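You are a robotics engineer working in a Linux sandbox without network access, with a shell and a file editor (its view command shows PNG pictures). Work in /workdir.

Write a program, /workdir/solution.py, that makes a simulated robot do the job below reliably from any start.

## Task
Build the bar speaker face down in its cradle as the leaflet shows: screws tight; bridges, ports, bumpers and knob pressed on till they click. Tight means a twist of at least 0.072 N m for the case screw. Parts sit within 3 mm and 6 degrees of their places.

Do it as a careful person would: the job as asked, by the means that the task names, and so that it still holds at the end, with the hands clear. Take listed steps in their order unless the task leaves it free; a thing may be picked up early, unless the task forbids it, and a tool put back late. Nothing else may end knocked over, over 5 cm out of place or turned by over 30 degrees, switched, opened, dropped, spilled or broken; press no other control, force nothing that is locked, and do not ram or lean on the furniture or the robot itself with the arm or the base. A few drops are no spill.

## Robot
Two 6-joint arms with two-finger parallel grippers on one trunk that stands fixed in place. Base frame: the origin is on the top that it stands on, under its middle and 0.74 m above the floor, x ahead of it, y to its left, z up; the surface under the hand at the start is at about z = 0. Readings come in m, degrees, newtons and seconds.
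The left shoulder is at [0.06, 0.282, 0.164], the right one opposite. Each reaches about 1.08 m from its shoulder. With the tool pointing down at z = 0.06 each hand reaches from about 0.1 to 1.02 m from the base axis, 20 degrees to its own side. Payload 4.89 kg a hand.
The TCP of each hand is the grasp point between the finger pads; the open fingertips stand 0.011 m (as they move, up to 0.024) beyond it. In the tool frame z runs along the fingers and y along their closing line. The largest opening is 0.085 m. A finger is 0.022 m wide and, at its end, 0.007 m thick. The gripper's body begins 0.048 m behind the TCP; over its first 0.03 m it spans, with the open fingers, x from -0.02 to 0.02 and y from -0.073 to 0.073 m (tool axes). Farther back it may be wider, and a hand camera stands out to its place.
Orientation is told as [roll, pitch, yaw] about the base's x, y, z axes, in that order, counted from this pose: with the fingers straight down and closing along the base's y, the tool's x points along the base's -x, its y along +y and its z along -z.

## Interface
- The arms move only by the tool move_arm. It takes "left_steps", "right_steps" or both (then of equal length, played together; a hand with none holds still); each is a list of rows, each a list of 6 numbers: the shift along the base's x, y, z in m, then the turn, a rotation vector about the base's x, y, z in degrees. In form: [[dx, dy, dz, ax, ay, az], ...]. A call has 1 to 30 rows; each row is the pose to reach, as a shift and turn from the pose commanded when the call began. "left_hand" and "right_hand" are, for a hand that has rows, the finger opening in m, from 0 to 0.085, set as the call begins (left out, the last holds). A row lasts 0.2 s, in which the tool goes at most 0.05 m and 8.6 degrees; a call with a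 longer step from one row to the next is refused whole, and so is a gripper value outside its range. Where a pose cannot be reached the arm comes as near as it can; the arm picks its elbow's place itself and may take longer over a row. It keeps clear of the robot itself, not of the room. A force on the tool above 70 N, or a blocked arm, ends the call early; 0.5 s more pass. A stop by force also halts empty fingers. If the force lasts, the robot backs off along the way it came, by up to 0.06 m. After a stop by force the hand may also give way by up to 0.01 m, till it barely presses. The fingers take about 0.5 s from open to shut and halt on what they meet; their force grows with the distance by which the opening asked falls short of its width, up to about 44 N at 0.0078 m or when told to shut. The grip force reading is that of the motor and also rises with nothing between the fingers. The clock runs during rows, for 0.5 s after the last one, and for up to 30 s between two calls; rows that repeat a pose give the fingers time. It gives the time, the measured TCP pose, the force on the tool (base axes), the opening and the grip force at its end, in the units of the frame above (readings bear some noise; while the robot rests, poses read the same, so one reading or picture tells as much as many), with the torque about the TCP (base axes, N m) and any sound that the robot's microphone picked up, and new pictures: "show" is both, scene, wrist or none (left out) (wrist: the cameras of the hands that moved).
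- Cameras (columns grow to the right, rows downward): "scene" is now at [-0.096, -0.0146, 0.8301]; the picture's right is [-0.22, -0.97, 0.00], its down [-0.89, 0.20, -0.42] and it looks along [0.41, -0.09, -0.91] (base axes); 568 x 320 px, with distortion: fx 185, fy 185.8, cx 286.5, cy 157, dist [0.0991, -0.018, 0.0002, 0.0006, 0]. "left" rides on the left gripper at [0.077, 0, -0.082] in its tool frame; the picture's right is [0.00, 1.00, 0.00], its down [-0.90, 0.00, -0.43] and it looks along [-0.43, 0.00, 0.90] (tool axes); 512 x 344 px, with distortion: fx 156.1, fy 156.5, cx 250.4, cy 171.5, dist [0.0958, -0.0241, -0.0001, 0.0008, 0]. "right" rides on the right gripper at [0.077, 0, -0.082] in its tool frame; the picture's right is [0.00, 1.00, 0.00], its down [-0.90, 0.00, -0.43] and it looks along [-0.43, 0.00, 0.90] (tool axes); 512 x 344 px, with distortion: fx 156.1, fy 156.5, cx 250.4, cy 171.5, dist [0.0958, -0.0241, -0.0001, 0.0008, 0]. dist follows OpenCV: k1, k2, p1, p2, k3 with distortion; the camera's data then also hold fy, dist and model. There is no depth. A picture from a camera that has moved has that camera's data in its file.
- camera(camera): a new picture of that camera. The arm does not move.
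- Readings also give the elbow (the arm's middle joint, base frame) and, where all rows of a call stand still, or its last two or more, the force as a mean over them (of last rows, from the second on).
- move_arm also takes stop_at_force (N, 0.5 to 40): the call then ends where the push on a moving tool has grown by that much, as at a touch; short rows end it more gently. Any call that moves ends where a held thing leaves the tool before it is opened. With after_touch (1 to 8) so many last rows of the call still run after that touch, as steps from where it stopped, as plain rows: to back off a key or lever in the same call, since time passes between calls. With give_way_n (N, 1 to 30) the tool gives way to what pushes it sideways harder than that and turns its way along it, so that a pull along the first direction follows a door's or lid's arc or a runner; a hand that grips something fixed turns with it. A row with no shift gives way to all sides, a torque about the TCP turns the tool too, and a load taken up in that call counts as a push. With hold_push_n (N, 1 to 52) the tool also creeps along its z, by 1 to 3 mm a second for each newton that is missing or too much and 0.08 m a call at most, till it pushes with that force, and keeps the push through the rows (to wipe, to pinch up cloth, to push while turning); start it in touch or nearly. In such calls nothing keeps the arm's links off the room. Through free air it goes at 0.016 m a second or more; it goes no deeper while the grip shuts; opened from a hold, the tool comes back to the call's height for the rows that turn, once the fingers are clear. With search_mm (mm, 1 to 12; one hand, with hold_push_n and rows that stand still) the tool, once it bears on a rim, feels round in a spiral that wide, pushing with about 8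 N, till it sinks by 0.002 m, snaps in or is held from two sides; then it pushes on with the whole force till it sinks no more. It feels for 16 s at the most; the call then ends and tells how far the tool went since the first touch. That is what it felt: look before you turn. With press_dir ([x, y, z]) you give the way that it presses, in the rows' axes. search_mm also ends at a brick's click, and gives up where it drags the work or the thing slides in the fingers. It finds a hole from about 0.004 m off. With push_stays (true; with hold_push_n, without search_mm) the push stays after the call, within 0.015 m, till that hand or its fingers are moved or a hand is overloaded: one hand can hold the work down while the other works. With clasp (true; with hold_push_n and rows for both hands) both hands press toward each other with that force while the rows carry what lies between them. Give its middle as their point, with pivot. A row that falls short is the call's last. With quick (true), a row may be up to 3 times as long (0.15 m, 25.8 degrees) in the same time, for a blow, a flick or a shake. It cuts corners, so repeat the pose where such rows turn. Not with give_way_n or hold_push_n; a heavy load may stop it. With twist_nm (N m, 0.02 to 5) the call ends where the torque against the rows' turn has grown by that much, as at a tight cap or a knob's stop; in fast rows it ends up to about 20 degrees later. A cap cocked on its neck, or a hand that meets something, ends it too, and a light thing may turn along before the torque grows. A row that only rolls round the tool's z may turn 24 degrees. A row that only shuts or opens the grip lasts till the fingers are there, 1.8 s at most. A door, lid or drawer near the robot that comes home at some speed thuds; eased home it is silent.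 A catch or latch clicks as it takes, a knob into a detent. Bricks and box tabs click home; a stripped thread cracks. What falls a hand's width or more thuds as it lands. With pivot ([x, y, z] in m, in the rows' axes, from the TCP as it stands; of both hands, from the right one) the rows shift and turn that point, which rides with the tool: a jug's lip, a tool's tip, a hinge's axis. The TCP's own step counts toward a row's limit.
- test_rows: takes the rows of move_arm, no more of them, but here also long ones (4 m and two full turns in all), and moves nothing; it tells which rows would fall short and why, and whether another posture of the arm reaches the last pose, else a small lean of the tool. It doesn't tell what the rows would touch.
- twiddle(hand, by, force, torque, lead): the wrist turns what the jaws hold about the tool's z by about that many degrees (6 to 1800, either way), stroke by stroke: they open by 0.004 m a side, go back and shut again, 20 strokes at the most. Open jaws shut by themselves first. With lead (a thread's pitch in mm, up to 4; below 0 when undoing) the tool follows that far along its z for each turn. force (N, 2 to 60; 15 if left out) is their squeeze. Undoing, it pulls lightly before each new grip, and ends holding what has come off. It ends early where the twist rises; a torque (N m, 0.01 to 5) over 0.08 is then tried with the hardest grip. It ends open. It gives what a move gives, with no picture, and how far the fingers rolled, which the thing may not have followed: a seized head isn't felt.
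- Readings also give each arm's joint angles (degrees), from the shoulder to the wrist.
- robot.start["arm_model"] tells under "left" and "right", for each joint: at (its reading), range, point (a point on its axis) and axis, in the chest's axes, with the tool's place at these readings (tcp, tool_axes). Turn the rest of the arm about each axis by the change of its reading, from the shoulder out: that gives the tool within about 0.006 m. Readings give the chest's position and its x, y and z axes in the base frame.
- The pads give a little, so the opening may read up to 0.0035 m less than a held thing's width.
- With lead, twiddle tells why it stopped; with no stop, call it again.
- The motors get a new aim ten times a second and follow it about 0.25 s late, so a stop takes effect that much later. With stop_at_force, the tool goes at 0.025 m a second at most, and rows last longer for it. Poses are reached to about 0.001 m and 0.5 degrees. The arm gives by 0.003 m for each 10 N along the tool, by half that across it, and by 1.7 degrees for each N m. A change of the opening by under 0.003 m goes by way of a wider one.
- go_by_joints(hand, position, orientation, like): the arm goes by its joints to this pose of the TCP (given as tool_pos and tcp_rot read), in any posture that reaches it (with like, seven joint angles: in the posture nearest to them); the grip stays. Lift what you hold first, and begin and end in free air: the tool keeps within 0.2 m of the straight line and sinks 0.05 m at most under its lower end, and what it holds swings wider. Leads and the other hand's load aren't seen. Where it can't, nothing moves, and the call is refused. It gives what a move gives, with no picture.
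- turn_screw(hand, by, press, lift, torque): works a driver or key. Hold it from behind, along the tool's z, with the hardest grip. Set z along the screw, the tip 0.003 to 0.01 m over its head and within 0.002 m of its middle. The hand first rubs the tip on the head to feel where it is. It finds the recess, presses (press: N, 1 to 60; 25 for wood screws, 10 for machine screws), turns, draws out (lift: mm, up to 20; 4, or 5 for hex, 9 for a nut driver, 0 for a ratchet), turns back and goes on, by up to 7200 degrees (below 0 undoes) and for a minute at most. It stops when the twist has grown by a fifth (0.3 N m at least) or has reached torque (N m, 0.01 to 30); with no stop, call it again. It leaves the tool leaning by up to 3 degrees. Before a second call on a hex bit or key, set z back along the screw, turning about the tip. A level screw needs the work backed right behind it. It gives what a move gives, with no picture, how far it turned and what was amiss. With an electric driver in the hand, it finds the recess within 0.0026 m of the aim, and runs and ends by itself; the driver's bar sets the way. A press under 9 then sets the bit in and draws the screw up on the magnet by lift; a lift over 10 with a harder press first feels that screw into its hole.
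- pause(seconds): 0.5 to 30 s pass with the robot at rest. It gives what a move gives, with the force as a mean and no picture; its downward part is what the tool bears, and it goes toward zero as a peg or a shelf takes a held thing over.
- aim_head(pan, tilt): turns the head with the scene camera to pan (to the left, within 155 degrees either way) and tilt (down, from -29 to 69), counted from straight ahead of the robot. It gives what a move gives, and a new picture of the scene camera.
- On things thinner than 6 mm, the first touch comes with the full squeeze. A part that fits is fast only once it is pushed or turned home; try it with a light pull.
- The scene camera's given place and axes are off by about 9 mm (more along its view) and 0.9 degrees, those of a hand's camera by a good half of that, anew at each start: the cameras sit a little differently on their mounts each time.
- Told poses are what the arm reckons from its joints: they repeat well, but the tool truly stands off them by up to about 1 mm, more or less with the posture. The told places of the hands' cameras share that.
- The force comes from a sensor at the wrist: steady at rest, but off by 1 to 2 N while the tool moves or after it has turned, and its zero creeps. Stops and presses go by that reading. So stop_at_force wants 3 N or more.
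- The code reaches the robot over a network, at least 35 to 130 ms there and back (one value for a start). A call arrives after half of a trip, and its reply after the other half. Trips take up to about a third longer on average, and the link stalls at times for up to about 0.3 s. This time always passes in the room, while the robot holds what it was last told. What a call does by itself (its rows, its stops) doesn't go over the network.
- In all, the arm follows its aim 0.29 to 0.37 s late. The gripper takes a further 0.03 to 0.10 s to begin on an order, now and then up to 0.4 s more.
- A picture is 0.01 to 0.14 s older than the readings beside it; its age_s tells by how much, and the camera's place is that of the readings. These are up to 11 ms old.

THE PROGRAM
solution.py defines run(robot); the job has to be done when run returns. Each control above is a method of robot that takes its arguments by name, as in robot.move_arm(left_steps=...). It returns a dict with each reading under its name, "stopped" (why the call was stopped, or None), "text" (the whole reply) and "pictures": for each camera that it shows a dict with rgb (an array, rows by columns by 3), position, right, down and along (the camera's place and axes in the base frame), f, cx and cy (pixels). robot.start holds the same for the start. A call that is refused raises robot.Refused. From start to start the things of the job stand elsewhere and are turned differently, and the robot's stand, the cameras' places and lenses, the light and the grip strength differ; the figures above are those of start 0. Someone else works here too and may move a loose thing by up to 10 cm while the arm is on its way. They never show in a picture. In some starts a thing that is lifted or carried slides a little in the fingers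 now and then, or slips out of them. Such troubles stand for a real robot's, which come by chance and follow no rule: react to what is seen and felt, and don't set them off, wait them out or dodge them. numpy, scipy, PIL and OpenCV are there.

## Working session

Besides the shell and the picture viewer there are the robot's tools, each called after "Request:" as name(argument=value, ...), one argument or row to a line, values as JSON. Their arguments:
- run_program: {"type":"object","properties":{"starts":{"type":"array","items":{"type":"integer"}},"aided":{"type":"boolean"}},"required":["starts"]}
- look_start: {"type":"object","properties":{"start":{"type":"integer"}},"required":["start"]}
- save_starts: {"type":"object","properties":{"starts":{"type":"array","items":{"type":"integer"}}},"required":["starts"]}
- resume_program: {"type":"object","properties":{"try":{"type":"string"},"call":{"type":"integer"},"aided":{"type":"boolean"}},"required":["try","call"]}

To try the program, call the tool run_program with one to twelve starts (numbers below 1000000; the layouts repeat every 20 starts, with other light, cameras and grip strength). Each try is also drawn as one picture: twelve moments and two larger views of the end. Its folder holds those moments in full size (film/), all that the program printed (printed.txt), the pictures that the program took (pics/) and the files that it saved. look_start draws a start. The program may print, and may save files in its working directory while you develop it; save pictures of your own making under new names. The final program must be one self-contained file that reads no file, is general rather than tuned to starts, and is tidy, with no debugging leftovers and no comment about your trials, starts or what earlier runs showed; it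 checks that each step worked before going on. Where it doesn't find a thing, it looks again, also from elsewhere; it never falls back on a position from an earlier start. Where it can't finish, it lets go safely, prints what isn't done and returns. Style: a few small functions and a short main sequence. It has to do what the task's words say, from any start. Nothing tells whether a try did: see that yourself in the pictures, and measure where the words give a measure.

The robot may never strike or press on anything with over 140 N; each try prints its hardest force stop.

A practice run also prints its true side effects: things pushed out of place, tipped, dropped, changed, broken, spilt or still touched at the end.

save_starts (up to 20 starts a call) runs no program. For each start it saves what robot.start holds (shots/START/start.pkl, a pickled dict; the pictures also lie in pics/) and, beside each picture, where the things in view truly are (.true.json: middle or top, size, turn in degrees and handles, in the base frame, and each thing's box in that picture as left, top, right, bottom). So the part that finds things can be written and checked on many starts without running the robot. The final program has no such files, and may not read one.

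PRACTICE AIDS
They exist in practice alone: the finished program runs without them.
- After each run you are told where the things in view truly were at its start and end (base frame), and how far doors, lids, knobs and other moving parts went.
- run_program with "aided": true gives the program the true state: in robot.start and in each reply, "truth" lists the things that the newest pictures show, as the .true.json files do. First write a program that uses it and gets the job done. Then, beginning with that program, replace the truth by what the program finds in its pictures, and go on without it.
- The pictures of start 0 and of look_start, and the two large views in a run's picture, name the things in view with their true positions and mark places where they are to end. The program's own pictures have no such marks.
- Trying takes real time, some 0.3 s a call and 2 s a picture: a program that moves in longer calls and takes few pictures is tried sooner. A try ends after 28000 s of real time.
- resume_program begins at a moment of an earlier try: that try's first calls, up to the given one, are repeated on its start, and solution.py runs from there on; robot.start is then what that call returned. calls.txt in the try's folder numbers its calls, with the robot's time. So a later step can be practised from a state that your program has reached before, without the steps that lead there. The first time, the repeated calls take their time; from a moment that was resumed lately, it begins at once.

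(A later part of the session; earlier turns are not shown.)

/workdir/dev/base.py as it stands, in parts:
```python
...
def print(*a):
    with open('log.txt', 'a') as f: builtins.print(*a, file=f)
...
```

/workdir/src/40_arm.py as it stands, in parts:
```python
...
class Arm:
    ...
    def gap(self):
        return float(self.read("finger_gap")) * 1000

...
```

```bash
cd /workdir && cat src/50_bench.py src/60_worker.py src/70_handling.py
```

```text
# ---------------------------------------------------------------- the bench

class Bench:
    """What is known of the bench and of the things on it."""

    def __init__(self):
        self.built, self.loose, self.tall = [], [], []
        self.wall = np.inf
        self.on_mat = None
        self.bare = np.zeros(BENCH.shape[:2], bool)

    def find_bounds(self, views):
        """The mat, the wall behind it and the leaflet on it."""
        bare, seen = chart(views, [MAT])
        mat = BENCH[cv2.morphologyEx(np.uint8(2 * bare > seen), cv2.MORPH_OPEN, np.ones((7, 7))) > 0]
        on_mat = np.all((BENCH >= mat.min(0)) & (BENCH <= mat.max(0)), -1)
        leaflet = find_leaflet(views, on_mat)
        if not leaflet:
            raise Trouble("the leaflet was not found")
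        self.tall, self.wall = [leaflet], mat[:, 0].max()
        self.on_mat = on_mat & (gap_to(self.tall, BENCH + (0, 0, 1)) > 0)

    def take_in(self, views):
        """Notes the loose parts that the views show."""
        self.bare |= chart(views, [MAT])[0] > 0
        wanted = [kind for kind in HALVES if all(t.kind is not kind for t in self.built + self.loose)]
        if wanted:
            self.loose += find_halves(views, wanted, self.on_mat)
        large = self.tall + self.built + [t for t in self.loose if t.kind in HALVES]
        self.note(find_small_parts(views, large))
        self.note(find_screws(views, large + [t for t in self.loose if t.kind in SMALL_PARTS]))

    def note(self, found):
        found = [t for t in found if self.on_mat[cell_of(t.pose)]]
        self.loose = found + [t for t in self.loose if all(apart(t.pose, new.pose) > 16 for new in found)]

    def obstacles(self, pose):
        """Points on all that stands near this place, known or not."""
        things = self.built + self.loose
        unknown = BENCH[self.on_mat & ~self.bare & (np.linalg.norm(BENCH - pose[:3, 3], axis=-1) < 120)]
        unknown = unknown[gap_to(things, unknown + (0, 0, 1)) > 16]
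        points = np.vstack([apply(t.pose, t.kind.points) for t in things] + [unknown + (0, 0, z) for z in (10, 30)])
        return points[np.linalg.norm(points - pose[:3, 3], axis=1) < 160]

    def room(self, points):
        """How far each of the points is from the wall and the leaflet."""
        return np.minimum(self.wall - points[:, 0], gap_to(self.tall, points))

    def free_places(self, near):
        """Places with bare mat all around, the roomy and near ones first."""
        free = self.on_mat & self.bare & (gap_to(self.loose + self.built[:1], BENCH + (0, 0, 1)) > 0)
        room = cv2.distanceTransform(np.uint8(free), cv2.DIST_L2, 5)[::6, ::6] * CELL_SIZE
        places, room = BENCH[::6, ::6][room > 40], room[room > 40]
        return places[np.argsort(np.linalg.norm(places - near, axis=1) - 8 * np.minimum(room, 65))]


# ---------------------------------------------------------------- getting about

ROOM, LEAST_ROOM = 12.0, 4.0

# Where the camera goes to look over the bench: distance and bearing from the arm's axis, height and pitch.
FIRST_SURVEY = [(300, -85, 260, 20), (290, -38, 260, 20), (290, 10, 260, 20), (290, 58, 260, 20),
                (400, 25, 280, 0), (370, -5, 280, -5), (410, -32, 280, 0)]
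CLOSER_SURVEY = [(400, -75, 220, 5), (220, -105, 220, 30), (220, -60, 220, 30), (220, -15, 220, 30), (220, 35, 220, 30),
                 (340, 40, 220, 10), (470, 15, 230, 5), (540, 0, 240, 5), (540, -16, 240, 5), (560, -30, 240, 5),
                 (400, -15, 220, 10), (480, -50, 230, 5)]


@dataclass
class Load:
    kind: Kind
    pose: np.ndarray        # in the hand's frame
    width: float
    origin: np.ndarray      # where it was picked up


class Worker:
    """The robot at the bench: one arm works while the other is parked."""

    def __init__(self, robot):
        readings = dict(robot.start)
        self.arms = [Arm(robot, side, readings) for side in ("right", "left")]
        self.arm = None
        self.load = None
        self.bench = Bench()

    def gap_to_robot(self, arm, pose, bulk):
        """How far these balls keep off the mast, the arm's own shoulder and the parked arm."""
        limbs = [link for a in self.arms for link in (a.limbs(pose)[:3] if a is arm else a.limbs(a.parked)[:5])]
        return min(gap_between(bulk, np.vstack(limbs)), np.min(distance(MAST, bulk[:, :3]) - bulk[:, 3]))

    def room(self, arm, pose, load=None):
        """The gap that the robot does not watch by itself: to the wall, to the leaflet and around a long load."""
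        bulk, gap = arm.bulk(pose), np.inf
        if load and load.kind in HALVES:
            part = balls(apply(pose @ load.pose, load.kind.points[::2]))
            bulk, gap = np.vstack([bulk, part]), self.gap_to_robot(arm, pose, part)
        return min(gap, np.min(self.bench.room(bulk[:, :3]) - bulk[:, 3]))

    def allows(self, arm, pose, load=None):
        return arm.in_range(pose) and self.room(arm, pose, load) > LEAST_ROOM

    def routes(self, arm, start, goal, load):
        """The ways with room to the goal: straight, along a lane in front of the leaflet, or high over everything."""
        room = min(ROOM, self.room(arm, start, load) - 2, self.room(arm, goal, load) - 2)
        ways = [(TRAVEL, [])]
        for cradle, ahead in itertools.product(self.bench.built[:1], (0, 40, 80)):
            x, y = cradle.pose[:2, 3] + (ahead, 0)
            turn = [(x, y, start), (x, y, goal)]
            ways += [(TRAVEL, turn), (TRAVEL, [(x + 40, start[1, 3], start)] + turn)]
        for height, places in ways + [(HIGH, []), (HIGH, [(*arm.hub[:2, 3], pose) for pose in (start, goal)])]:
            up, over = (at_height(pose, max(pose[2, 3], height)) for pose in (start, goal))
            stops = [start, up, *(frame(x, y, height, *angles(pose)) for x, y, pose in places), over, goal]
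            route = [pose for a, b in zip(stops, stops[1:]) for pose in arm.way(a, b)]
            if all(pose[2, 3] < TRAVEL - 1 or self.room(arm, pose, load) > room for pose in route):
                yield route

    def travel(self, goal, gap=None, then=()):
        """Goes to the goal if it and the poses after it can be reached; tells whether it did."""
        arm = self.arm
        if all(self.allows(arm, pose, self.load) for pose in [goal, *then]):
            for route in self.routes(arm, arm.pose, goal, self.load):
                if arm.can_follow(route, then):
                    arm.follow(route, gap, rest=1)
                    return True
        return False

    def rise(self):
        self.arm.move(at_height(self.arm.pose, max(TRAVEL, self.arm.pose[2, 3])))

    def use(self, arm):
        if arm is not self.arm:
            if self.arm:
                if not self.travel(self.arm.hub):
                    raise Trouble(f"the {self.arm.side} arm finds no way back")
                self.arm.move(self.arm.parked)
            self.arm = arm
            if arm:
                arm.move(arm.hub)

    def look_from(self, poses):
        return [self.arm.look() for pose in poses if self.room(self.arm, pose) > ROOM and self.travel(pose, 85)]

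    def survey(self, stations):
        arm = self.arm
        return self.look_from(camera_at(*arm.around(radius, bearing), z, arm.sign * bearing, pitch)
                              for radius, bearing, z, pitch in stations)

    def calibrate(self):
        """Finds the cradle, and how the camera really sits on the hand by looking at the cradle from all sides."""
        arm = self.arm
        views = self.look_from([camera_at(280, 0, 330, 0, 15)])
        cradle = find_cradle(views)
        x, y = cradle[:2, 3]
        ahead = self.look_from([camera_at(x - 10, y, 250, 0, -20)])
        near = x, y + arm.sign * 127
        heading = arm.heading(frame(*near))
        yaws = heading + np.clip(np.sort(wrap(np.arange(45, 360, 90) - heading)), -150, 150)
        views += self.look_from([frame(x, y - arm.sign * 100, TRAVEL, yaw=-arm.sign * 90)] + [frame(*near, 150, yaw=a) for a in yaws])
        for yaw in yaws[::-1]:
            arm.move(frame(*near, 75, yaw=yaw), rest=1)
            views.append(arm.look())

        def place(values):
            arm.mount = CAMERA @ frame(*values[:6])
            for view in views + ahead:
                view.pose = view.hand @ arm.mount
            return cradle @ frame(*values[6:8], yaw=values[8])

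        found = fit(CRADLE, place, [6, 6, 6, 0.6, 0.6, 0.6, 10, 10, 2], views, (16, 12, 8, 5, 3, 1.5, 1.5))
        log("calibrated", arm.side, found.values, found.support)
        if found.support < 0.6:
            raise Trouble("the cradle was not found")
        self.bench.built = self.bench.built or [Thing(CRADLE, turned(found.pose, 180 * (found.pose[0, 1] < 0)))]
        arm.offset = (self.bench.built[0].pose - found.pose)[:3, 3]
        return views[:1] + ahead

    def get_ready(self):
        for arm in self.arms:
            for pose in (at_height(arm.pose, HIGH), at_height(arm.hub, HIGH), arm.parked):
                arm.move(pose)
        views = []
        for arm in self.arms:
            self.use(arm)
            views += self.calibrate() + self.survey(FIRST_SURVEY)
        self.bench.find_bounds(views)
        self.bench.take_in(views)

    def look_around(self, pose):
        """Looks for what has left this place."""
        arm = self.arm
        x, y = pose[:2, 3] - arm.axis
        bearing, radius = arm.sign * np.degrees(np.arctan2(y, x)), np.hypot(x, y)
        pitch = np.interp(radius, [200, 500], [30, 0])
        self.bench.take_in(self.survey([(max(220, 0.8 * radius), bearing + side * 10, 240, pitch) for side in (-1, 1)]) or [arm.look()])

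    def find(self, kind):
        """A loose part of this kind; looks over the bench again if none is known."""
        arms = sorted(self.arms, key=lambda arm: arm is not self.arm)
        for stations, arm in [*itertools.product((CLOSER_SURVEY, FIRST_SURVEY), arms), (None, None)]:
            for thing in self.bench.loose:
                if thing.kind is kind:
                    return thing
            if stations:
                log("survey for", kind.name, arm.side)
                self.use(arm)
                self.bench.take_in(self.survey(stations))
        raise Trouble(f"no {kind.name} was found")


# ---------------------------------------------------------------- picking up and setting down

SPARE, RELEASE = 14.0, 4.0      # how much wider than a part the fingers open to take it and to let it go
HOVER = 45.0

# The hand's pose in the part's frame as it comes and once it has shut: fingers that come askew turn the part.
Hold = namedtuple("Hold", "cost arm opening width reach hand final")


def hand_on(grip, lean):
    """The hand's pose in the part's frame; a leaning hand grips with the lower corners of its pads."""
    corner = np.sign(lean)
    return frame(grip.x, grip.y, grip.tip, yaw=grip.yaw) @ frame(2 * corner, pitch=lean) @ frame(-11 * corner, 0, fingertip(grip.width))


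def crowding(worker, arm, pose, gap, obstacles):
    """A cost for coming close to other things, to the robot itself and to the ends of the arm's range."""
    clearance = distance(hand_solids(gap), apply(inverse(pose), obstacles)).min(initial=99)
    cramp = 35 - min(35, worker.room(arm, pose) + 10, *(worker.gap_to_robot(arm, p, arm.bulk(p)) for p in (pose, raised(pose, 70))))
    strain = abs(arm.twist(pose)) / 90 + np.linalg.norm(arm.span(pose)) / 150
    return 2 * max(0, 5 - clearance) + 50 * (clearance < 1) + cramp ** 2 / 40 + strain


def holds_for(worker, thing, targets):
    """The ways to grip a part; from a final one it can be set on one of the targets."""
    kind, obstacles = thing.kind, worker.bench.obstacles(thing.pose)
    for arm, grip, lean in itertools.product(worker.arms, kind.grips, [0] if kind in HALVES else [0, 20, 32, 45, -18]):
        hand = hand_on(grip, lean)
        final = grip.final and (lean == 0 or kind is SCREW) and any(suits(worker, arm, t @ hand) for t in targets)
        for turn, skew in itertools.product(range(0, 360, kind.period or 15), [0, 22, -22, 45, -45] if kind.period == 180 else [0]):
            reach = frame(yaw=turn + skew) @ hand
            opening = min(85, (grip.width + 22 * abs(np.sin(np.radians(skew)))) / np.cos(np.radians(skew)) + SPARE)
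            if worker.allows(arm, thing.pose @ reach):
                cost = crowding(worker, arm, thing.pose @ reach, opening, obstacles) + (abs(lean) + abs(skew)) / 5
                yield Hold(cost + 20 * (skew != 0 or not final), arm, opening, grip.width, reach, hand, final and skew == 0)


def suits(worker, arm, pose):
    return worker.allows(arm, pose) and worker.gap_to_robot(arm, pose, arm.bulk(pose)) > 20


def approach(worker, thing, targets):
    """Brings a hand over the part; gives the hold that it is set for."""
    holds = list(holds_for(worker, thing, targets))
    while holds:
        hold = min(holds, key=lambda h: h.cost + 2 * (h.arm is not worker.arm))
        holds = [h for h in holds if h.arm is not hold.arm or h.hand is not hold.hand or h.reach[:3, 1] @ hold.reach[:3, 1] < 0.95]
        pose, load = thing.pose @ hold.reach, Thing(thing.kind, inverse(hold.hand))
        if thing.kind not in HALVES or any(any(worker.routes(hold.arm, pose, t @ hold.hand, load)) for t in targets):
            worker.use(hold.arm)
            then = [raised(pose, HOVER), pose, at_height(pose, TRAVEL)]
            if any(worker.travel(at_height(pose @ frame(z=back), TRAVEL), hold.width + 50, then) for back in (70, 0)):
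                log("hold", thing.kind.name, thing.pose[:2, 3].round(), hold.arm.side, "cost %.1f" % hold.cost, angles(pose)[1:].round(), hold.final)
                return hold
    worker.bench.loose.sort(key=lambda t: t is thing)
    raise Trouble(f"the {thing.kind.name} is out of reach")


def look_again(worker, thing, support):
    """Notes the exact place of a part; if it has gone, looks around for it."""
    view = worker.arm.look()
    worker.bench.bare |= chart([view], [MAT])[0] > 0
    found = fit_level(thing.kind, thing.pose, [view])
    log("seen", thing.kind.name, found.values, "sup %.2f" % found.support, found.count)
    if found.support < support or apart(found.pose, thing.pose) > 7:
        lose_track(worker, thing)
    thing.pose = found.pose


def lose_track(worker, thing):
    worker.bench.loose.remove(thing)
    worker.look_around(thing.pose)
    raise Trouble(f"the {thing.kind.name} is not where it was")


def is_holding(arm, width):
    return max(0.75 * width - 1, width - 4.5) < arm.gap < width + 1.5


def pick_up(worker, thing, targets):
    """Grips a part; tells whether it can go to one of the targets in this hold."""
    _, arm, opening, width, reach, hand, final = approach(worker, thing, targets)
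    look_again(worker, thing, 0.3)
    arm.move(raised(thing.pose @ reach, HOVER), rest=1)
    look_again(worker, thing, 0.4)
    arm.grip(opening)
    if arm.feel_down(thing.pose @ reach, 5) > 2.5:
        log("MET SOMETHING")
        lose_track(worker, thing)
    arm.grip(width - thing.kind.squeeze)
    log("gripped", arm.gap, arm.read("grasp_force"))
    if not is_holding(arm, width):
        arm.grip(opening)
        log("MISSED")
        lose_track(worker, thing)
    x, _, z = (inverse(arm.pose) @ thing.pose @ reach)[:3, 3]
    worker.load = Load(thing.kind, frame(x, 0, z) @ inverse(hand), width, thing.pose)
    worker.bench.loose.remove(thing)
    worker.bench.bare |= gap_to([thing], BENCH + (0, 0, 1)) < 16
    log("in hand", in_hand(worker.load, arm.look()))
    return final


def in_hand(load, view):
    pads = frame(z=5 - fingertip(load.width))
    found = fit(load.kind, lambda v: view.hand @ pads @ frame(v[0], v[1], v[2], 0, v[3], v[4]) @ inverse(pads) @ load.pose, [2, 1, 2, 4, 1], [view])
    return found.values.round(1), round(found.support, 2), found.count


def carry(worker, targets):
    """Brings the load over the handiest of the targets; gives that one, or None if there is no way."""
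    arm, hand, obstacles = worker.arm, inverse(worker.load.pose), worker.bench.obstacles(targets[0])
    for target in sorted(targets, key=lambda t: crowding(worker, arm, t @ hand, worker.load.width + RELEASE, obstacles)):
        if worker.travel(raised(target @ hand, HOVER), then=[target @ hand]):
            return target
    return None


def let_go(worker):
    arm, load = worker.arm, worker.load
    pose = arm.pose @ load.pose
    arm.grip(load.width + RELEASE)
    worker.load = None
    arm.move(raised(arm.pose, HOVER), step=20)
    return frame(*pose[:3, 3], yaw=angles(pose)[2])


def set_aside(worker):
    """Sets the load on a free place where an upright hand can grip it; a long part goes back where it lay."""
    arm, load, cradle = worker.arm, worker.load, worker.bench.built[0].pose
    choices = [[load.origin]] if load.kind in HALVES else (
        [frame(*place, yaw=yaw) for yaw in range(0, 360, 45)] for place in worker.bench.free_places(np.r_[arm.around(400, -30), 0])
        if np.linalg.norm(place[:2] - arm.axis) > NEAREST + 40 and place[0] < cradle[0, 3] + 140)
    for targets in choices:
        target = carry(worker, targets)
        if target is not None:
            arm.feel_down(raised(target @ inverse(load.pose), -4), 10)
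            worker.bench.loose.insert(0, Thing(load.kind, at_height(let_go(worker), 0)))
            log("set aside", target[:2, 3])
            return
    raise Trouble(f"there is no free place for the {load.kind.name}")


def recover(worker):
    """Frees the hand after a trouble, and looks for a part that has slipped out of it."""
    if worker.load and not is_holding(worker.arm, worker.load.width):
        log("LOST", worker.load.kind.name, worker.arm.pose[:3, 3], worker.arm.gap)
        worker.arm.grip(worker.load.width)
        worker.load = None
        worker.rise()
        worker.look_around(worker.arm.pose)
    elif worker.load:
        set_aside(worker)
    worker.rise()
```

```bash
cd /workdir && cat src/80_build.py src/90_main.py
```

```text
# ---------------------------------------------------------------- building

# Where a part sits on its host, the point of it that the fingertips press on, whether it clicks,
# and how far above its place it is let go because the fingers have no room to follow.
Seat = namedtuple("Seat", "kind host place z top clicks early", defaults=[False, 0])

STEPS = [
    Seat(HOUSING, CRADLE, (0, 0), 12, (-30, 0, 2.5)),
    *(Seat(MESH, HOUSING, place, 2.5, (0, 0, 1.7), early=10) for place in DRIVER_PLACES),
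    *(Seat(DRIVER, HOUSING, place, 8.5, (0, 0, 24)) for place in DRIVER_PLACES),
    *(Seat(BRIDGE, HOUSING, place, 33, (0, 0, 8), True) for place in DRIVER_PLACES),
    Seat(BOARD, HOUSING, (38, 0), 9, (-13, 6, 19.5)),
    Seat(CELL, HOUSING, (-30, 0), 2.5, (0, 0, 19)),
    Seat(SHELL, HOUSING, (0, 0), 23.4, (-5, 0, 38)),
    *(Seat(SCREW, SHELL, place, 11.5, (0, 0, 20), early=4) for place in SCREW_PLACES),
    *(Seat(BUMPER, SHELL, place, 22.3, (0, 0, 12), True) for place in BUMPER_PLACES),
    *(Seat(PORT, SHELL, place, 8.3, (0, 0, 22), True) for place in PORT_PLACES),
    Seat(KNOB, SHELL, KNOB_PLACE, 24.3, (0, 0, 15), True),
]

SEATED = 2.0            # how far above its place a part may feel
HEAD_WIDTH, HEAD_HEIGHT = 9.0, 4.0
OFF_HEAD = 16.0         # the opening that clears a screw's head
TURNING_GRIP = 31.0     # N; with this the fingers slip on a tight screw before its thread suffers
TIGHT = 0.072           # N m
PECKS = [(0.6 * np.sqrt(k + 0.8), 137.5 * k) for k in range(1, 21)]     # where to try for a screw's hole


def bring(worker, seat, host):
    """Fetches a part and holds it over its seat; gives the pose that it is to have there."""
    step = 45 if seat.kind in (SCREW, BUMPER, PORT, KNOB) else seat.kind.period or 180
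    targets = [host.pose @ frame(*seat.place, seat.z, yaw=yaw) for yaw in range(0, 360, step)]
    while not pick_up(worker, worker.find(seat.kind), targets):
        set_aside(worker)
    target = carry(worker, targets)
    if target is None:
        raise Trouble(f"the {seat.kind.name} cannot be brought to its seat")
    view = worker.arm.look()
    log("at seat", in_hand(worker.load, view), worker.arm.gap, angles(view.hand)[2].round())
    if seat.kind not in HALVES:
        others = [Thing(seat.kind, view.hand @ worker.load.pose)] + [t for t in worker.bench.built if t is not host]
        found = fit_level(host.kind, host.pose, [view], others=others)
        log("host", found.values, float(found.support), found.count)
        if found.support > 0.6:
            target, host.pose = found.pose @ inverse(host.pose) @ target, found.pose
    return target


def lower(worker, seat, target):
    """Feels the load into its seat."""
    arm, clicks = worker.arm, worker.arm.clicks
    goal = raised(target @ inverse(worker.load.pose), seat.early)

    def is_in():
        return arm.clicks > clicks or arm.pose[2, 3] < goal[2, 3] + SEATED

    arm.feel_down(raised(goal, 0 if seat.early else -5), *{HOUSING: [43], SHELL: [43], SCREW: [14, 1.0]}.get(seat.kind, [22]))
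    log("touch", (arm.pose - goal)[:3, 3], arm.clicks - clicks)
    if seat.kind is SCREW:
        for radius, bearing in PECKS:       # dragged over the shell it would tip in the fingers
            if not is_in():
                spot = frame(*apply(frame(yaw=bearing), (radius, 0, 0))) @ goal
                arm.follow([raised(arm.pose, 2.5), at_height(spot, arm.pose[2, 3] + 2.5)])
                arm.feel_down(spot, 20, 1.0)
                log("peck", radius, bearing, (arm.pose - goal)[:3, 3])
    else:
        for options in ({}, {"search_mm": 4}):
            if not is_in():
                arm.press(12, **options)
                log("press", options, (arm.pose - goal)[:3, 3], arm.clicks - clicks)
    if not is_holding(arm, worker.load.width) or not is_in():
        raise Trouble(f"the {seat.kind.name} did not go in")


def feel(arm, point):
    """Shuts the fingers and feels for the top of something at this point; tells how much higher it is."""
    pose = frame(*point, yaw=angles(arm.pose)[2]) @ frame(z=fingertip(0))
    arm.move(at_height(pose, max(arm.pose[2, 3], pose[2, 3] + 15)))
    arm.grip(0)
    return arm.feel_down(raised(pose, -4), 10) - 4


def press_home(arm, seat, target, clicks):
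    """Presses on a part that was let go till it is down or has clicked; tells how far above its place it is."""
    height = feel(arm, apply(target, seat.top))
    level = arm.pose[2, 3] - height
    for force in (15, 30, 48):
        if height > -3 and (arm.clicks == clicks if seat.clicks else height > SEATED and force < 20):
            arm.press(force)
            height = arm.pose[2, 3] - level
            log("pressed", force, height)
    log("top", height, arm.clicks - clicks)
    arm.move(raised(arm.pose, 20))
    return height


def take_back(worker, arm, load, hand):
    """Grips again a part that was let go at this pose of the hand."""
    worker.use(arm)
    if worker.travel(raised(hand, HOVER), load.width + RELEASE + 2):
        arm.feel_down(hand, 15)
        arm.grip(load.width - load.kind.squeeze)
        worker.load = load


def install(worker, seat):
    host = next(t for t in worker.bench.built if t.kind is seat.host)
    target = bring(worker, seat, host)
    arm, load, clicks = worker.arm, worker.load, worker.arm.clicks
    lower(worker, seat, target)
    hand = arm.pose
    let_go(worker)
    if seat.kind is SCREW:
        stand_over(worker, target)
    height = press_home(worker.arm, seat, target, clicks)
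    if not -3 < height < SEATED + 0.5 or seat.clicks and arm.clicks == clicks:
        take_back(worker, arm, load, hand)
        raise Trouble(f"the {seat.kind.name} does not sit in its place")
    worker.bench.built.append(Thing(seat.kind, target))


def stand_over(worker, screw):
    """Brings an upright hand over a screw, wound back as far as there is room; gives the yaws of its stroke."""
    spot = frame(*screw[:3, 3] + (0, 0, 35))
    arms = sorted(worker.arms, key=lambda arm: arm is not worker.arm)
    for (first, last), arm in itertools.product([(152, -152), (152, -40), (40, -152), (96, -96), (60, -60)], arms):
        yaws = arm.heading(spot) + np.linspace(first, last, int((first - last) / 23.5) + 2)
        arc = [turned(spot, yaw) for yaw in yaws]
        if all(suits(worker, arm, pose) for pose in arc):
            worker.use(arm)
            if worker.travel(raised(arc[0], 30), then=arc):
                return yaws
    raise Trouble("there is no room to turn the screw")


def stroke(arm, arc, gap, **options):
    """Grips a screw's head, turns it along the arc, lets go and goes back; tells whether its twist ended the turn."""
    stopped = arm.play(arc[:1] * 3 + arc, gap, **options)["stopped"]
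    arm.grip(OFF_HEAD)
    reached = np.argmin([abs(arm.twist(pose) - arm.twist(arm.pose)) for pose in arc])
    arm.follow(arm.way(arm.pose, arc[reached]) + arc[:reached][::-1])
    return bool(stopped) and "torque" in stopped


def tighten(worker, seat):
    """Turns a screw down with the fingertips until its twist tells that it is tight."""
    shell = next(t for t in worker.bench.built if t.kind is seat.host)
    yaws = stand_over(worker, shell.pose @ frame(*seat.place, seat.z))
    arm = worker.arm
    arm.grip(OFF_HEAD)
    arm.feel_down(raised(arm.pose, -34), 12, 1.2)
    hole = np.r_[apply(shell.pose, (*seat.place, 0))[:2], arm.pose[2, 3] - fingertip(OFF_HEAD)]
    arc = [frame(*hole + (0, 0, fingertip(HEAD_WIDTH) + 0.4), yaw=yaw) for yaw in yaws]
    arm.move(arc[0], 0, rest=3)
    gap = HEAD_WIDTH * max(0, 1 - TURNING_GRIP / arm.read("grasp_force"))
    log("tighten", arm.side, yaws[0] - yaws[-1], hole[2] - shell.pose[2, 3], float(arm.read("grasp_force")))
    for turns in np.arange(0, 12, (yaws[0] - yaws[-1]) / 360):
        stroke(arm, arc, gap)
        if turns > 4.5:
            # Only a short turn tells the twist truly. Weak fingers get more strokes and a smaller margin.
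            twist = TIGHT * np.interp(turns, [7.5, 10.5], [1.4, 1.05])
            arm.grip(0)
            if stroke(arm, [turned(arc[0], -1.5 * k) for k in range(9)], 0, twist_nm=twist):
                height = feel(arm, hole + (0, 0, HEAD_HEIGHT))
                log("twist %.3f" % twist, "head", height, "turns", turns)
                if abs(height) < 1.2:
                    print(f"A screw is down and withstands {twist:.3f} N m.")
                    return
                break
    raise Trouble("the screw is not tight")


# ---------------------------------------------------------------- the job

def insist(worker, step, seat, attempts=7):
    """Does a step, starting it afresh after each trouble."""
    for left in reversed(range(attempts)):
        try:
            log("=====", step.__name__, seat.kind.name)
            if left < attempts - 1:
                recover(worker)
            return step(worker, seat)
        except Trouble as trouble:
            log("TROUBLE", trouble)
            if not left:
                raise


def withdraw(worker):
    """Sets down what the hand still holds and parks the arm."""
    try:
        if worker.arm:
            recover(worker)
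        worker.use(None)
    except Trouble as trouble:
        print(f"The hand is not clear: {trouble}")


def run(robot):
    worker, steps = Worker(robot), list(STEPS)
    try:
        worker.get_ready()
        while steps:
            insist(worker, install, steps[0])
            if steps[0].kind is SCREW:
                insist(worker, tighten, steps[0], 2)
            steps.pop(0)
        print("The speaker is built.")
    except (Trouble, robot.Refused) as trouble:
        print(f"Stopped because {trouble}. Not done: {', '.join(seat.kind.name for seat in steps)}.")
    withdraw(worker)
```

```bash
cd /workdir && cat dev/hook.py && cat dev/e18.py && for f in tools/ev.sh tools/ls.sh tools/lg.sh tools/cl.sh tools/ed.py; do echo "--- $f"; cat $f; done; nproc; free -g
```

```text
# ======================= development only =======================
import pickle, builtins, time, traceback, sys
_T = dict(n=0, calls=0, t=0.0, truth=[], tag='')
def log(*a):
    with open('log.txt', 'a') as f: builtins.print('[%d %.0fs]' % (_T['calls'], _T['t']), *[round(float(x), 2) if isinstance(x, float) else x for x in a], file=f)
np.set_printoptions(precision=2, suppress=True, linewidth=200, legacy='1.25')
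class Spy:
    def __init__(s, robot):
        s._r = robot; s.start = robot.start; s.Refused = robot.Refused
        s.last = dict(robot.start)
    def __getattr__(s, name):
        f = getattr(s._r, name)
        def call(**kw):
            r = f(**kw)
            _T['calls'] += 1; _T['t'] = r.get('t', _T['t'])
            if name == 'camera' and r.get('truth'): _T['truth'] = r['truth']
            if name == 'camera': _T['pic'] = r['pictures'][kw['camera']]
            side = 'left' if ('left_steps' in kw or kw.get('hand') == 'left' or kw.get('camera') == 'left') else 'right'
            if name == 'pause': side = _T.get('side', side)
            _T['side'] = side
            o = 'left' if side == 'right' else 'right'
            txt = '|'.join(l for l in r['text'].split('\n') if not l.startswith((o + '_', 'chest', 'head', 't:', side + '_elbow', side + '_joint', side + ' joints', o + ' joints')))
            for a, b in [(side + '_', ''), ('tool_pos: ', ''), ('tcp_rot: ', ''), ('wrist_force: ', 'F'), ('moment: ', 'M'), ('finger_gap: ', 'gap'), ('grasp_force: ', 'G'), (', ', ','), ("the force on the tool changed by as much as was asked; the commanded pose now lies on the row's line,as far along as the tool got", 'TOUCH')]: txt = txt.replace(a, b)
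            fr = sys._getframe(1); names = []
            while fr and len(names) < 5: names.append(fr.f_code.co_name); fr = fr.f_back
            names = [n for n in names if n not in ('play', 'follow', 'move', 'wrapped', '_look')][:2]
            with open('calls.log', 'a') as g:
                builtins.print(_T['calls'], '%.1f' % _T['t'], side[0], name.replace('move_arm', ''), '<'.join(names), {k.replace(side + '_', ''): (len(v) if k.endswith('steps') else (round(v, 4) if isinstance(v, float) else v)) for k, v in kw.items() if k != 'camera'} or '', txt, file=g)
            return r
        return call
_look0 = Arm.look
def _look(self):
    v = _look0(self)
    v.name = 'v%04d' % _T['calls']
    d = dict(_T['pic']); d['png'] = cv2.imencode('.png', d.pop('rgb'))[1]
    pickle.dump(dict(picture=d, mount=self.mount, hand=v.hand, gap=v.gap, side=self.side, truth=_T['truth'], tag=_T['tag'] or sys._getframe(1).f_code.co_name), open(v.name + '.pkl', 'wb'))
    return v
Arm.look = _look
_KINDS = {k.name: k for k in [CRADLE, LEAFLET, SCREW] + HALVES + SMALL_PARTS}
_insist = insist
def insist(worker, step, seat, *a):
    b = worker.bench; pk = lambda ts: [(t.kind.name, t.pose) for t in ts]
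    pickle.dump(dict(built=pk(b.built), loose=pk(b.loose), tall=pk(b.tall), wall=b.wall, on_mat=np.packbits(b.on_mat), bare=np.packbits(b.bare), arm=worker.arm.side,
        arms=[(x.mount, x.offset) for x in worker.arms], step=[i for i, s in enumerate(_STEPS) if s is seat][0], fn=step.__name__), open('state_%d.pk' % _T['calls'], 'wb'))
    return _insist(worker, step, seat, *a)
_STEPS = list(STEPS)
def restore(worker, path):
    d = pickle.load(open(path, 'rb')); b = worker.bench; up = lambda ts: [Thing(_KINDS[n], p) for n, p in ts]
    b.built, b.loose, b.tall, b.wall = up(d['built']), up(d['loose']), up(d['tall']), d['wall']
    b.on_mat, b.bare = (np.unpackbits(d[k])[:b.bare.size].reshape(b.bare.shape) > 0 for k in ('on_mat', 'bare'))
    for x, (m, o) in zip(worker.arms, d['arms']): x.mount, x.offset = m, o
    worker.arm = [x for x in worker.arms if x.side == d['arm']][0]
    _T['calls'] = int(path.split('_')[-1][:-3])
    return d

def screw_truth(arm):
    p = arm.pose; arm.move(raised(p, 10)); arm.move(raised(p, 25) @ frame(x=15), 16); arm.look(); arm.move(raised(p, 10))
    return [t['yaw'] for t in _T['truth'] if t['name'] == 'case screw' and t['centre'][2] > 0.04]
def run(robot):
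    try:
        worker = Worker(Spy(robot)); d = restore(worker, STATE); seat = STEPS[d['step']]
        shell = next(t for t in worker.bench.built if t.kind is seat.host)
        yaws = stand_over(worker, shell.pose @ frame(*seat.place, seat.z))
        arm = worker.arm
        arm.grip(16)
        arm.feel_down(raised(arm.pose, -34), 12, 1.2)
        hole = np.r_[apply(shell.pose, (*seat.place, 0))[:2], arm.pose[2, 3]]
        arc = [frame(*hole + (0, 0, 0.4), yaw=yaw) for yaw in yaws]
        side = arc[5]; top = raised(side, 3.6)
        def turn(thr, step=1.5, n=25, **kw):
            p = arm.pose
            r = arm.play([turned(p, -step * k) for k in range(1, n + 1)], twist_nm=thr, **kw)
            return '%.3f:%s/%.1f' % (thr, ('STOP' if 'torque' in r['stopped'] else r['stopped'][30:60]) if r['stopped'] else '-', wrap(angles(p)[2] - angles(arm.pose)[2])) + ''.join(re.findall('heard.*', r['text']))
        def pinch(thr, **kw):
            arm.move(raised(side, 8), 16); arm.move(side); arm.grip(0); arm.grip(0); o = turn(thr, **kw); arm.grip(16)
            log('pinch', o, screw_truth(arm)); return 'STOP' in o
        def push(force, thr, **kw):
            arm.move(raised(top, 5)); arm.grip(0)
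            arm.move(raised(top, 1)); arm.play([arm.pose] * 8, hold_push_n=force, press_dir=[0, 0, -1]); o = turn(thr, hold_push_n=force, press_dir=[0, 0, -1], **kw)
            log('push', force, o, screw_truth(arm))
        arm.move(arc[0])
        for i in range(6): stroke(arm, arc, 3)
        arm.move(raised(arm.pose, 12))
        for thr in (0.02, 0.03, 0.05): push(50, thr, n=8)
        for i in range(12):
            if pinch(0.035, step=3, n=28): break
        for thr in (0.03, 0.04, 0.05, 0.06, 0.07, 0.08, 0.09, 0.10, 0.12): pinch(thr)
        log('undo')
        for thr in (0.05, 0.07, 0.09, 0.2):
            if not pinch(thr, step=-2.5, n=28): break
        for thr in (0.03, 0.05, 0.07, 0.08, 0.10, 0.12, 0.14, 0.16): push(50, thr, n=30, step=2)
        for thr in (0.06, 0.08, 0.10, 0.12, 0.14): pinch(thr)
    except Exception: log('CRASH', traceback.format_exc())
STATE='/workdir/runs/018_start0/state_502.pk'
--- tools/ev.sh
#!/bin/bash
# ev.sh run [starts] : the events of note
r=$1; shift
for d in $(if [ -z "$1" ]; then ls -d /workdir/runs/${r}_start*; else for s in "$@"; do echo /workdir/runs/${r}_start$s; done; fi); do s=${d##*start}; echo "## $s"
/workdir/tools/lg.sh $r $s | sed 's/^\[\([0-9]*\) [0-9]*s\]/\1/; s/TROUBLE the /!/; s/ is not where it was/ gone/' | awk '/=====/{k=$4; next} /!|TROUBLE|LOST|MISSED|MET|press|peck|survey|set aside|CRASH|Error|twist|NOTE/{ if (k!=l) printf "\n<%s> ", k; l=k; printf "%s | ", $0}' | sed '/^$/d; s/peck [0-9.]* [0-9.]* /p/g'; echo; done
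--- tools/ls.sh
#!/bin/bash
# ls.sh run start from to [hide pattern] : one line per step
/workdir/tools/lg.sh $1 $2 ${3:-0} ${4:-99999} "${5:-zzzz}" | sed 's/^\[\([0-9]*\) [0-9]*s\]/\1/; s/head pan.*//; s/; the commanded.*//; s/===== /=/' | awk '/ =/{printf "\n"} {printf "%s | ", $0}'; echo
--- tools/lg.sh
#!/bin/bash
# lg.sh run start [from_call to_call] [grep -v pattern]
awk -v a=${3:-0} -v b=${4:-99999} '{n=substr($1,2)+0; if(n>=a&&n<=b)print}' /workdir/runs/$1_start$2/log.txt | grep -v "calibrated\|^\[.*\] \[(\|${5:-zzzz}" | sed 's/array//g; s/  */ /g; s/\[ /[/g; s/ \]/]/g; s/ ,/,/g; s/, / /g; s/(\[/[/g; s/\])/]/g' | cut -c1-220
--- tools/cl.sh
#!/bin/bash
awk -v a=$3 -v b=$4 '{n=$1+0; if(n>=a&&n<=b)print}' /workdir/runs/$1_start$2/calls.log | grep -v " camera " | cut -c1-${5:-420}
--- tools/ed.py
import sys
def sub(path, old, new, count=1):
    p = '/workdir/src/' + path
    s = open(p).read()
    assert s.count(old) >= 1, (path, old)
    assert count != 1 or s.count(old) == 1, (path, old, s.count(old))
    open(p, 'w').write(s.replace(old, new))
2
               total        used        free      shared  buff/cache   available
Mem:               3           0           3           0           0           3
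Swap:              0           0           0
```

```bash
cd /workdir && ls runs | tail -20; ls runs/021_start2 runs/021_start2/film; tools/ev.sh 021 2 5 | cut -c1-200 | head -70
```

```text
014_start7
015_start13
016_start7
017_start0
017_start13
017_start2
017_start5
017_start6
017_start7
018_start0
018_start13
018_start5
019_start13
020_start13
021_start0
021_start2
021_start5
021_start7
022_start5
023_start0
runs/021_start2:
calls.log
calls.txt
film
film.png
log.txt
pics
printed.txt
solution.py
state_100.pk
state_122.pk
state_144.pk
state_208.pk
state_230.pk
state_276.pk
state_298.pk
state_336.pk
state_358.pk
state_380.pk
state_406.pk
state_433.pk
state_482.pk
state_510.pk
state_554.pk
state_586.pk
state_621.pk
state_647.pk
state_689.pk
state_712.pk
state_752.pk
state_779.pk
state_821.pk
v0010.pkl
v0013.pkl
v0016.pkl
v0018.pkl
v0020.pkl
v0022.pkl
v0024.pkl
v0028.pkl
v0031.pkl
v0034.pkl
v0037.pkl
v0040.pkl
v0043.pkl
v0046.pkl
v0053.pkl
v0056.pkl
v0059.pkl
v0062.pkl
v0065.pkl
v0068.pkl
v0071.pkl
v0073.pkl
v0075.pkl
v0077.pkl
v0079.pkl
v0082.pkl
v0085.pkl
v0088.pkl
v0091.pkl
v0094.pkl
v0097.pkl
v0100.pkl
v0103.pkl
v0105.pkl
v0110.pkl
v0113.pkl
v0125.pkl
v0127.pkl
v0132.pkl
v0135.pkl
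v0169.pkl
v0171.pkl
v0176.pkl
v0189.pkl
v0191.pkl
v0196.pkl
v0199.pkl
v0211.pkl
v0213.pkl
v0218.pkl
v0221.pkl
v0237.pkl
v0239.pkl
v0244.pkl
v0257.pkl
v0259.pkl
v0264.pkl
v0267.pkl
v0279.pkl
v0281.pkl
v0286.pkl
v0289.pkl
v0301.pkl
v0303.pkl
v0308.pkl
v0317.pkl
v0319.pkl
v0324.pkl
v0327.pkl
v0339.pkl
v0341.pkl
v0346.pkl
v0349.pkl
v0361.pkl
v0363.pkl
v0368.pkl
v0371.pkl
v0387.pkl
v0389.pkl
v0394.pkl
v0397.pkl
v0409.pkl
v0411.pkl
v0416.pkl
v0419.pkl
v0485.pkl
v0487.pkl
v0492.pkl
v0495.pkl
v0561.pkl
v0563.pkl
v0568.pkl
v0571.pkl
v0624.pkl
v0626.pkl
v0631.pkl
v0634.pkl
v0692.pkl
v0694.pkl
v0699.pkl
v0702.pkl
v0715.pkl
v0717.pkl
v0722.pkl
v0731.pkl
v0733.pkl
v0738.pkl
v0741.pkl
v0759.pkl
v0761.pkl
v0766.pkl
v0769.pkl
v0786.pkl
v0788.pkl
v0793.pkl
v0802.pkl
v0804.pkl
v0809.pkl
v0812.pkl
v0824.pkl
v0826.pkl
v0831.pkl
v0840.pkl
v0842.pkl
v0847.pkl
v0850.pkl

runs/021_start2/film:
00_0s.png
01_56s.png
02_96s.png
03_164s.png
04_230s.png
05_370s.png
06_508s.png
07_738s.png
08_864s.png
09_1072s.png
10_1251s.png
11_1497s.png
## 2
<mesh> 182 set aside [376. -228.] | 
<driver> 250 set aside [376. -228.] | 
<bridge> 314 set aside [376. 348.] | 
<screw> 423 p[-0.82 1.3 0.5] | 482 twist 0.101 head -0.6 turns 6.76 | 554 twist 0.101 head 0.3 turns 4.8 | 621 twist 0.101 head -0.1 turns 5.07 | 638 p[-0.47 0.56 -0.3] | 689 twist 0.101 head -0.5 tur
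<bumper> 705 press {} [-0.41 -0.42 0.2] 1 | 728 set aside [376. 228.] | 744 press {} [0.23 -0.67 5.1] 0 | 745 press {'search_mm': 4} [-0.67 1.43 0.5] 1 | 
<port> 772 press {} [-0.6 -0.16 0.6] 1 | 799 set aside [376. 228.] | 
<knob> 837 set aside [376. 228.] | 
## 5
<driver> 196 MISSED | 202 !driver gone | 
<bridge> 263 press {} [0.47 0.54 4.6] 0 | 264 press {'search_mm': 4} [-0.83 0.84 -0.4] 1 | 287 press {} [0.4 -0.41 6.6] 0 | 288 press {'search_mm': 4} [-4.8 -0.11 0.1] 0 | 295 pressed 15 -0.5 | 296 pr
<sound> 506 press {} [0.29 -0.64 5.8] 0 | 507 press {'search_mm': 4} [2.09 0.26 -0.1] 0 | 
<cell> 530 press {} [0.6 -0.17 8.4] 0 | 531 press {'search_mm': 4} [2.2 -0.27 0.5] 0 | 
<rear> 558 press {} [0.77 0.69 10.5] 0 | 559 press {'search_mm': 4} [1.87 0.99 0.4] 0 | 
<screw> 583 p[-0.74 0.82 -0.5] | 656 twist 0.093 head -0.3 turns 8.44 | 677 p[-0.98 0.61 -0.6] | 773 !screw is not tight | 851 twist 0.079 head -0.5 turns 10.13 | 914 twist 0.101 head -0.4 turns 5.07 
<bumper> 1036 press {} [-0.76 -0.07 -0.1] 1 | 1117 set aside [424. -228.] | 
<port> 1159 set aside [400. 228.] | 1175 press {} [-0.09 0.07 0.4] 1 | 1198 set aside [400. 228.] | 
```

View /workdir/runs/021_start2/film.png

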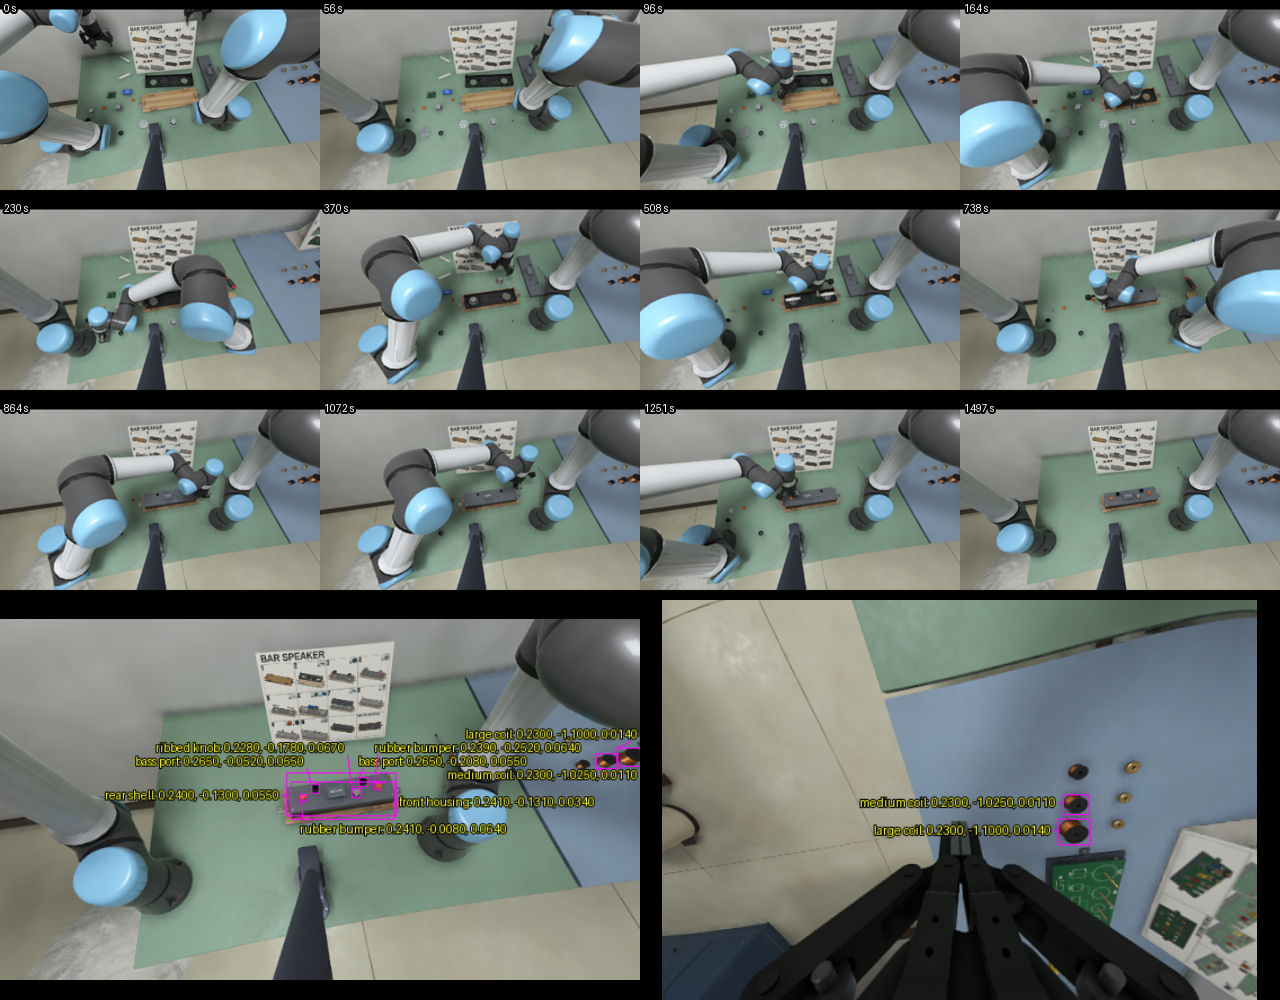

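```bash
cd /workdir && cat runs/023_start0/log.txt | cut -c1-150; cat runs/022_start5/log.txt | cut -c1-200 | head -40
```

```text
[536 864s] push 50 0.020:STOP/0.4 [-124.0]
[545 874s] push 50 0.030:STOP/1.0 [-125.0]
[554 887s] push 50 0.050:-/11.8 [-140.0]
[564 904s] pinch 0.035:-/83.5 [134.0]
[574 926s] pinch 0.035:-/83.6 [50.0]
[584 945s] pinch 0.035:STOP/80.7 [-26.0]
[594 963s] pinch 0.030:-/37.6 [-64.0]
[604 979s] pinch 0.040:-/37.3 [-102.0]
[614 992s] pinch 0.050:STOP/8.3 [-110.0]
[624 1007s] pinch 0.060:STOP/15.0 [-125.0]
[634 1019s] pinch 0.070:STOP/5.7 [-125.0]
[644 1031s] pinch 0.080:STOP/8.6 [-126.0]
[654 1044s] pinch 0.090:STOP/10.0 [-127.0]
[664 1057s] pinch 0.100:STOP/12.1 [-128.0]
[674 1070s] pinch 0.120:STOP/15.8 [-130.0]
[674 1070s] undo
[684 1081s] pinch 0.050:STOP/-0.5 [-128.0]
[694 1098s] pinch 0.070:-/-70.0 [-58.0]
[703 1110s] push 50 0.030:STOP/5.3 [-63.0]
[712 1127s] push 50 0.050:STOP/39.1 [-102.0]
[721 1141s] push 50 0.070:STOP/15.2 [-117.0]
[730 1153s] push 50 0.080:STOP/4.3 [-122.0]
[739 1164s] push 50 0.100:STOP/1.8 [-124.0]
[748 1184s] push 50 0.120:-/59.6 [-130.0]
[757 1206s] push 50 0.140:-/59.5 [-136.0]
[766 1227s] push 50 0.160:-/59.8 [-140.0]
[776 1239s] pinch 0.060:STOP/0.3 [-140.0]
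[786 1249s] pinch 0.080:STOP/0.7 [-139.0]
[796 1262s] pinch 0.100:STOP/10.2 [-149.0]
[806 1279s] pinch 0.120:-/37.3 [-150.0]
[816 1291s] pinch 0.140:STOP/4.1 [-151.0]
[421 698s] [254.7 130.3  85.8] [(127.0, 0.062)]
[450 735s] pinch 0 ['0.05:STOP/0.4/M-0.05/F1', '0.06:STOP/0.8/M-0.07/F0', '0.07:-/12.1/M0.04/F0', '0.08:-/11.8/M0.04/F0', '0.09:-/11.6/M0.03/F1'] [(125.0, 0.062)]
[472 766s] push 25 ['0.04:STOP/0.1/M0.00/F2', '0.06:STOP/0.1/M-0.01/F2', '0.08:-/12.2/M0.06/F25', '0.10:-/11.5/M0.04/F24'] [(124.0, 0.062)]
[498 797s] push 50 ['0.06:STOP/0.4/M0.02/F3', '0.08:STOP/0.3/M0.00/F3', '0.10:STOP/0.3/M0.00/F3', '0.12:STOP/0.6/M0.00/F3', '0.14:STOP/2.1/M0.00/F3'] [(123.0, 0.062)]
```

```bash
cd /workdir && awk '{n=$1+0; if(n>=555&&n<=816)print}' runs/023_start0/calls.log | grep -v " camera \|screw_truth" | python -c "
import sys,re
line=''
for l in sys.stdin:
    n=l.split()[0]; m=re.search(r'\|M\[(.*?)\]',l); f=re.search(r'\|F\[(.*?)\]',l); g=re.search(r'gap([0-9.]+)',l); tw=re.search(r'twist_nm.: ([0-9.]+)',l); rot=re.search(r'\]\|\[(.*?)\]',l)
    if not m: continue
    mz=m.group(1).split(',')[2]
    line+=' %s%s'%(('T'+tw.group(1)+':') if tw else '', mz)
    if tw: print(n,line,'F',f.group(1),'gap',g.group(1)); line=''
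"; grep "^608 \|^609 \|^668 " runs/023_start0/calls.log | cut -c1-500
```

```text
559  0.0 0.0 0.01 0.01 T0.035:0.02 F -5.2,4.8,-1.9 gap 0.0088
569  0.0 0.0 0.0 0.01 0.0 T0.035:0.03 F -3.4,7.7,-3.8 gap 0.0088
579  0.02 0.0 0.01 0.0 -0.01 T0.035:-0.01 F 4.5,3.2,-3.6 gap 0.0088
589  0.0 0.01 0.0 0.02 0.02 T0.03:0.02 F -3.8,2.3,-1.1 gap 0.0088
599  0.01 -0.01 -0.01 0.0 0.0 T0.04:0.04 F -3.5,2.2,-2.0 gap 0.0088
609  -0.01 0.01 0.0 -0.01 0.01 T0.05:-0.01 F -0.2,0.5,-0.3 gap 0.0088
619  0.0 0.01 0.01 0.02 0.03 T0.06:-0.05 F 0.1,0.1,-0.7 gap 0.0088
629  -0.02 -0.01 0.0 -0.01 -0.01 T0.07:-0.03 F -0.4,-0.2,0.0 gap 0.0088
639  0.01 0.01 0.02 0.01 0.01 T0.08:-0.08 F -1.0,0.2,-0.3 gap 0.0088
649  -0.01 0.0 -0.01 -0.02 -0.03 T0.09:-0.07 F 0.4,0.0,-0.6 gap 0.0088
659  0.0 0.01 0.03 0.0 0.0 T0.1:-0.04 F -0.7,0.0,-1.0 gap 0.0088
669  -0.01 0.02 0.01 -0.01 -0.01 T0.12:-0.03 F -0.2,0.8,-0.7 gap 0.0088
679  -0.03 0.01 0.0 -0.01 -0.02 T0.05:0.03 F -0.1,0.9,0.1 gap 0.0088
689  -0.02 0.01 0.02 0.0 -0.01 T0.07:-0.03 F -2.8,2.7,1.4 gap 0.0088
699  -0.01 0.0 0.0 0.01 -0.01 T0.03:0.02 F -0.4,-0.9,2.5 gap 0.0
708  0.0 0.02 0.02 0.02 T0.05:0.01 F 1.1,0.4,0.6 gap 0.0
717  -0.01 0.0 0.0 0.03 T0.07:-0.01 F 0.3,-0.7,1.7 gap 0.0
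726  0.0 0.01 0.01 0.05 T0.08:0.02 F -0.7,-0.5,2.3 gap 0.0
735  0.01 0.01 0.01 0.04 T0.1:0.0 F -0.4,-0.1,2.4 gap 0.0
744  0.0 0.01 0.02 0.04 T0.12:0.11 F -1.1,-6.3,50.9 gap 0.0
753  0.02 0.01 0.01 0.03 T0.14:0.09 F -3.7,-3.1,50.0 gap 0.0
762  0.0 0.0 0.0 0.04 T0.16:0.1 F -0.6,-5.7,48.5 gap 0.0
771  0.0 0.01 0.02 0.02 T0.06:-0.04 F -1.2,0.0,-0.2 gap 0.0088
781  -0.01 0.01 0.01 0.03 0.02 T0.08:-0.08 F 0.0,0.0,0.1 gap 0.0088
791  -0.01 -0.01 0.0 0.0 0.02 T0.1:-0.04 F -0.2,0.7,-0.1 gap 0.0088
801  0.0 0.01 0.02 0.02 0.04 T0.12:0.08 F -3.5,2.0,-2.1 gap 0.0088
811  -0.03 0.01 0.0 0.01 0.01 T0.14:-0.02 F -0.2,0.2,-0.4 gap 0.0088
608 984.7 r  grip<pinch {'steps': 2, 'hand': 0.0} [0.2567,0.0786,0.0834]|[0.3,-0.1,89.2]|F[-3.8,0.2,-0.2]|mean force: [-3.61,0.34,-0.02]|M[0.03,0.06,0.01]|gap0.0088|G44.1
609 987.9 r  turn<pinch {'steps': 25, 'twist_nm': 0.05} [0.2565,0.0787,0.0832]|[0.4,-0.1,80.9]|F[-0.2,0.5,-0.3]|M[-0.12,0.02,-0.01]|gap0.0088|G44.1|stopped in row 7 (right hand): the torque grew by the amount asked; the commanded pose is now the measured one
668 1061.4 r  grip<pinch {'steps': 2, 'hand': 0.0} [0.2564,0.0785,0.0833]|[0.0,0.3,88.9]|F[-2.7,-0.6,0.3]|mean force: [-2.47,-0.41,-0.05]|M[0.09,-0.03,-0.01]|gap0.0088|G44.1
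```

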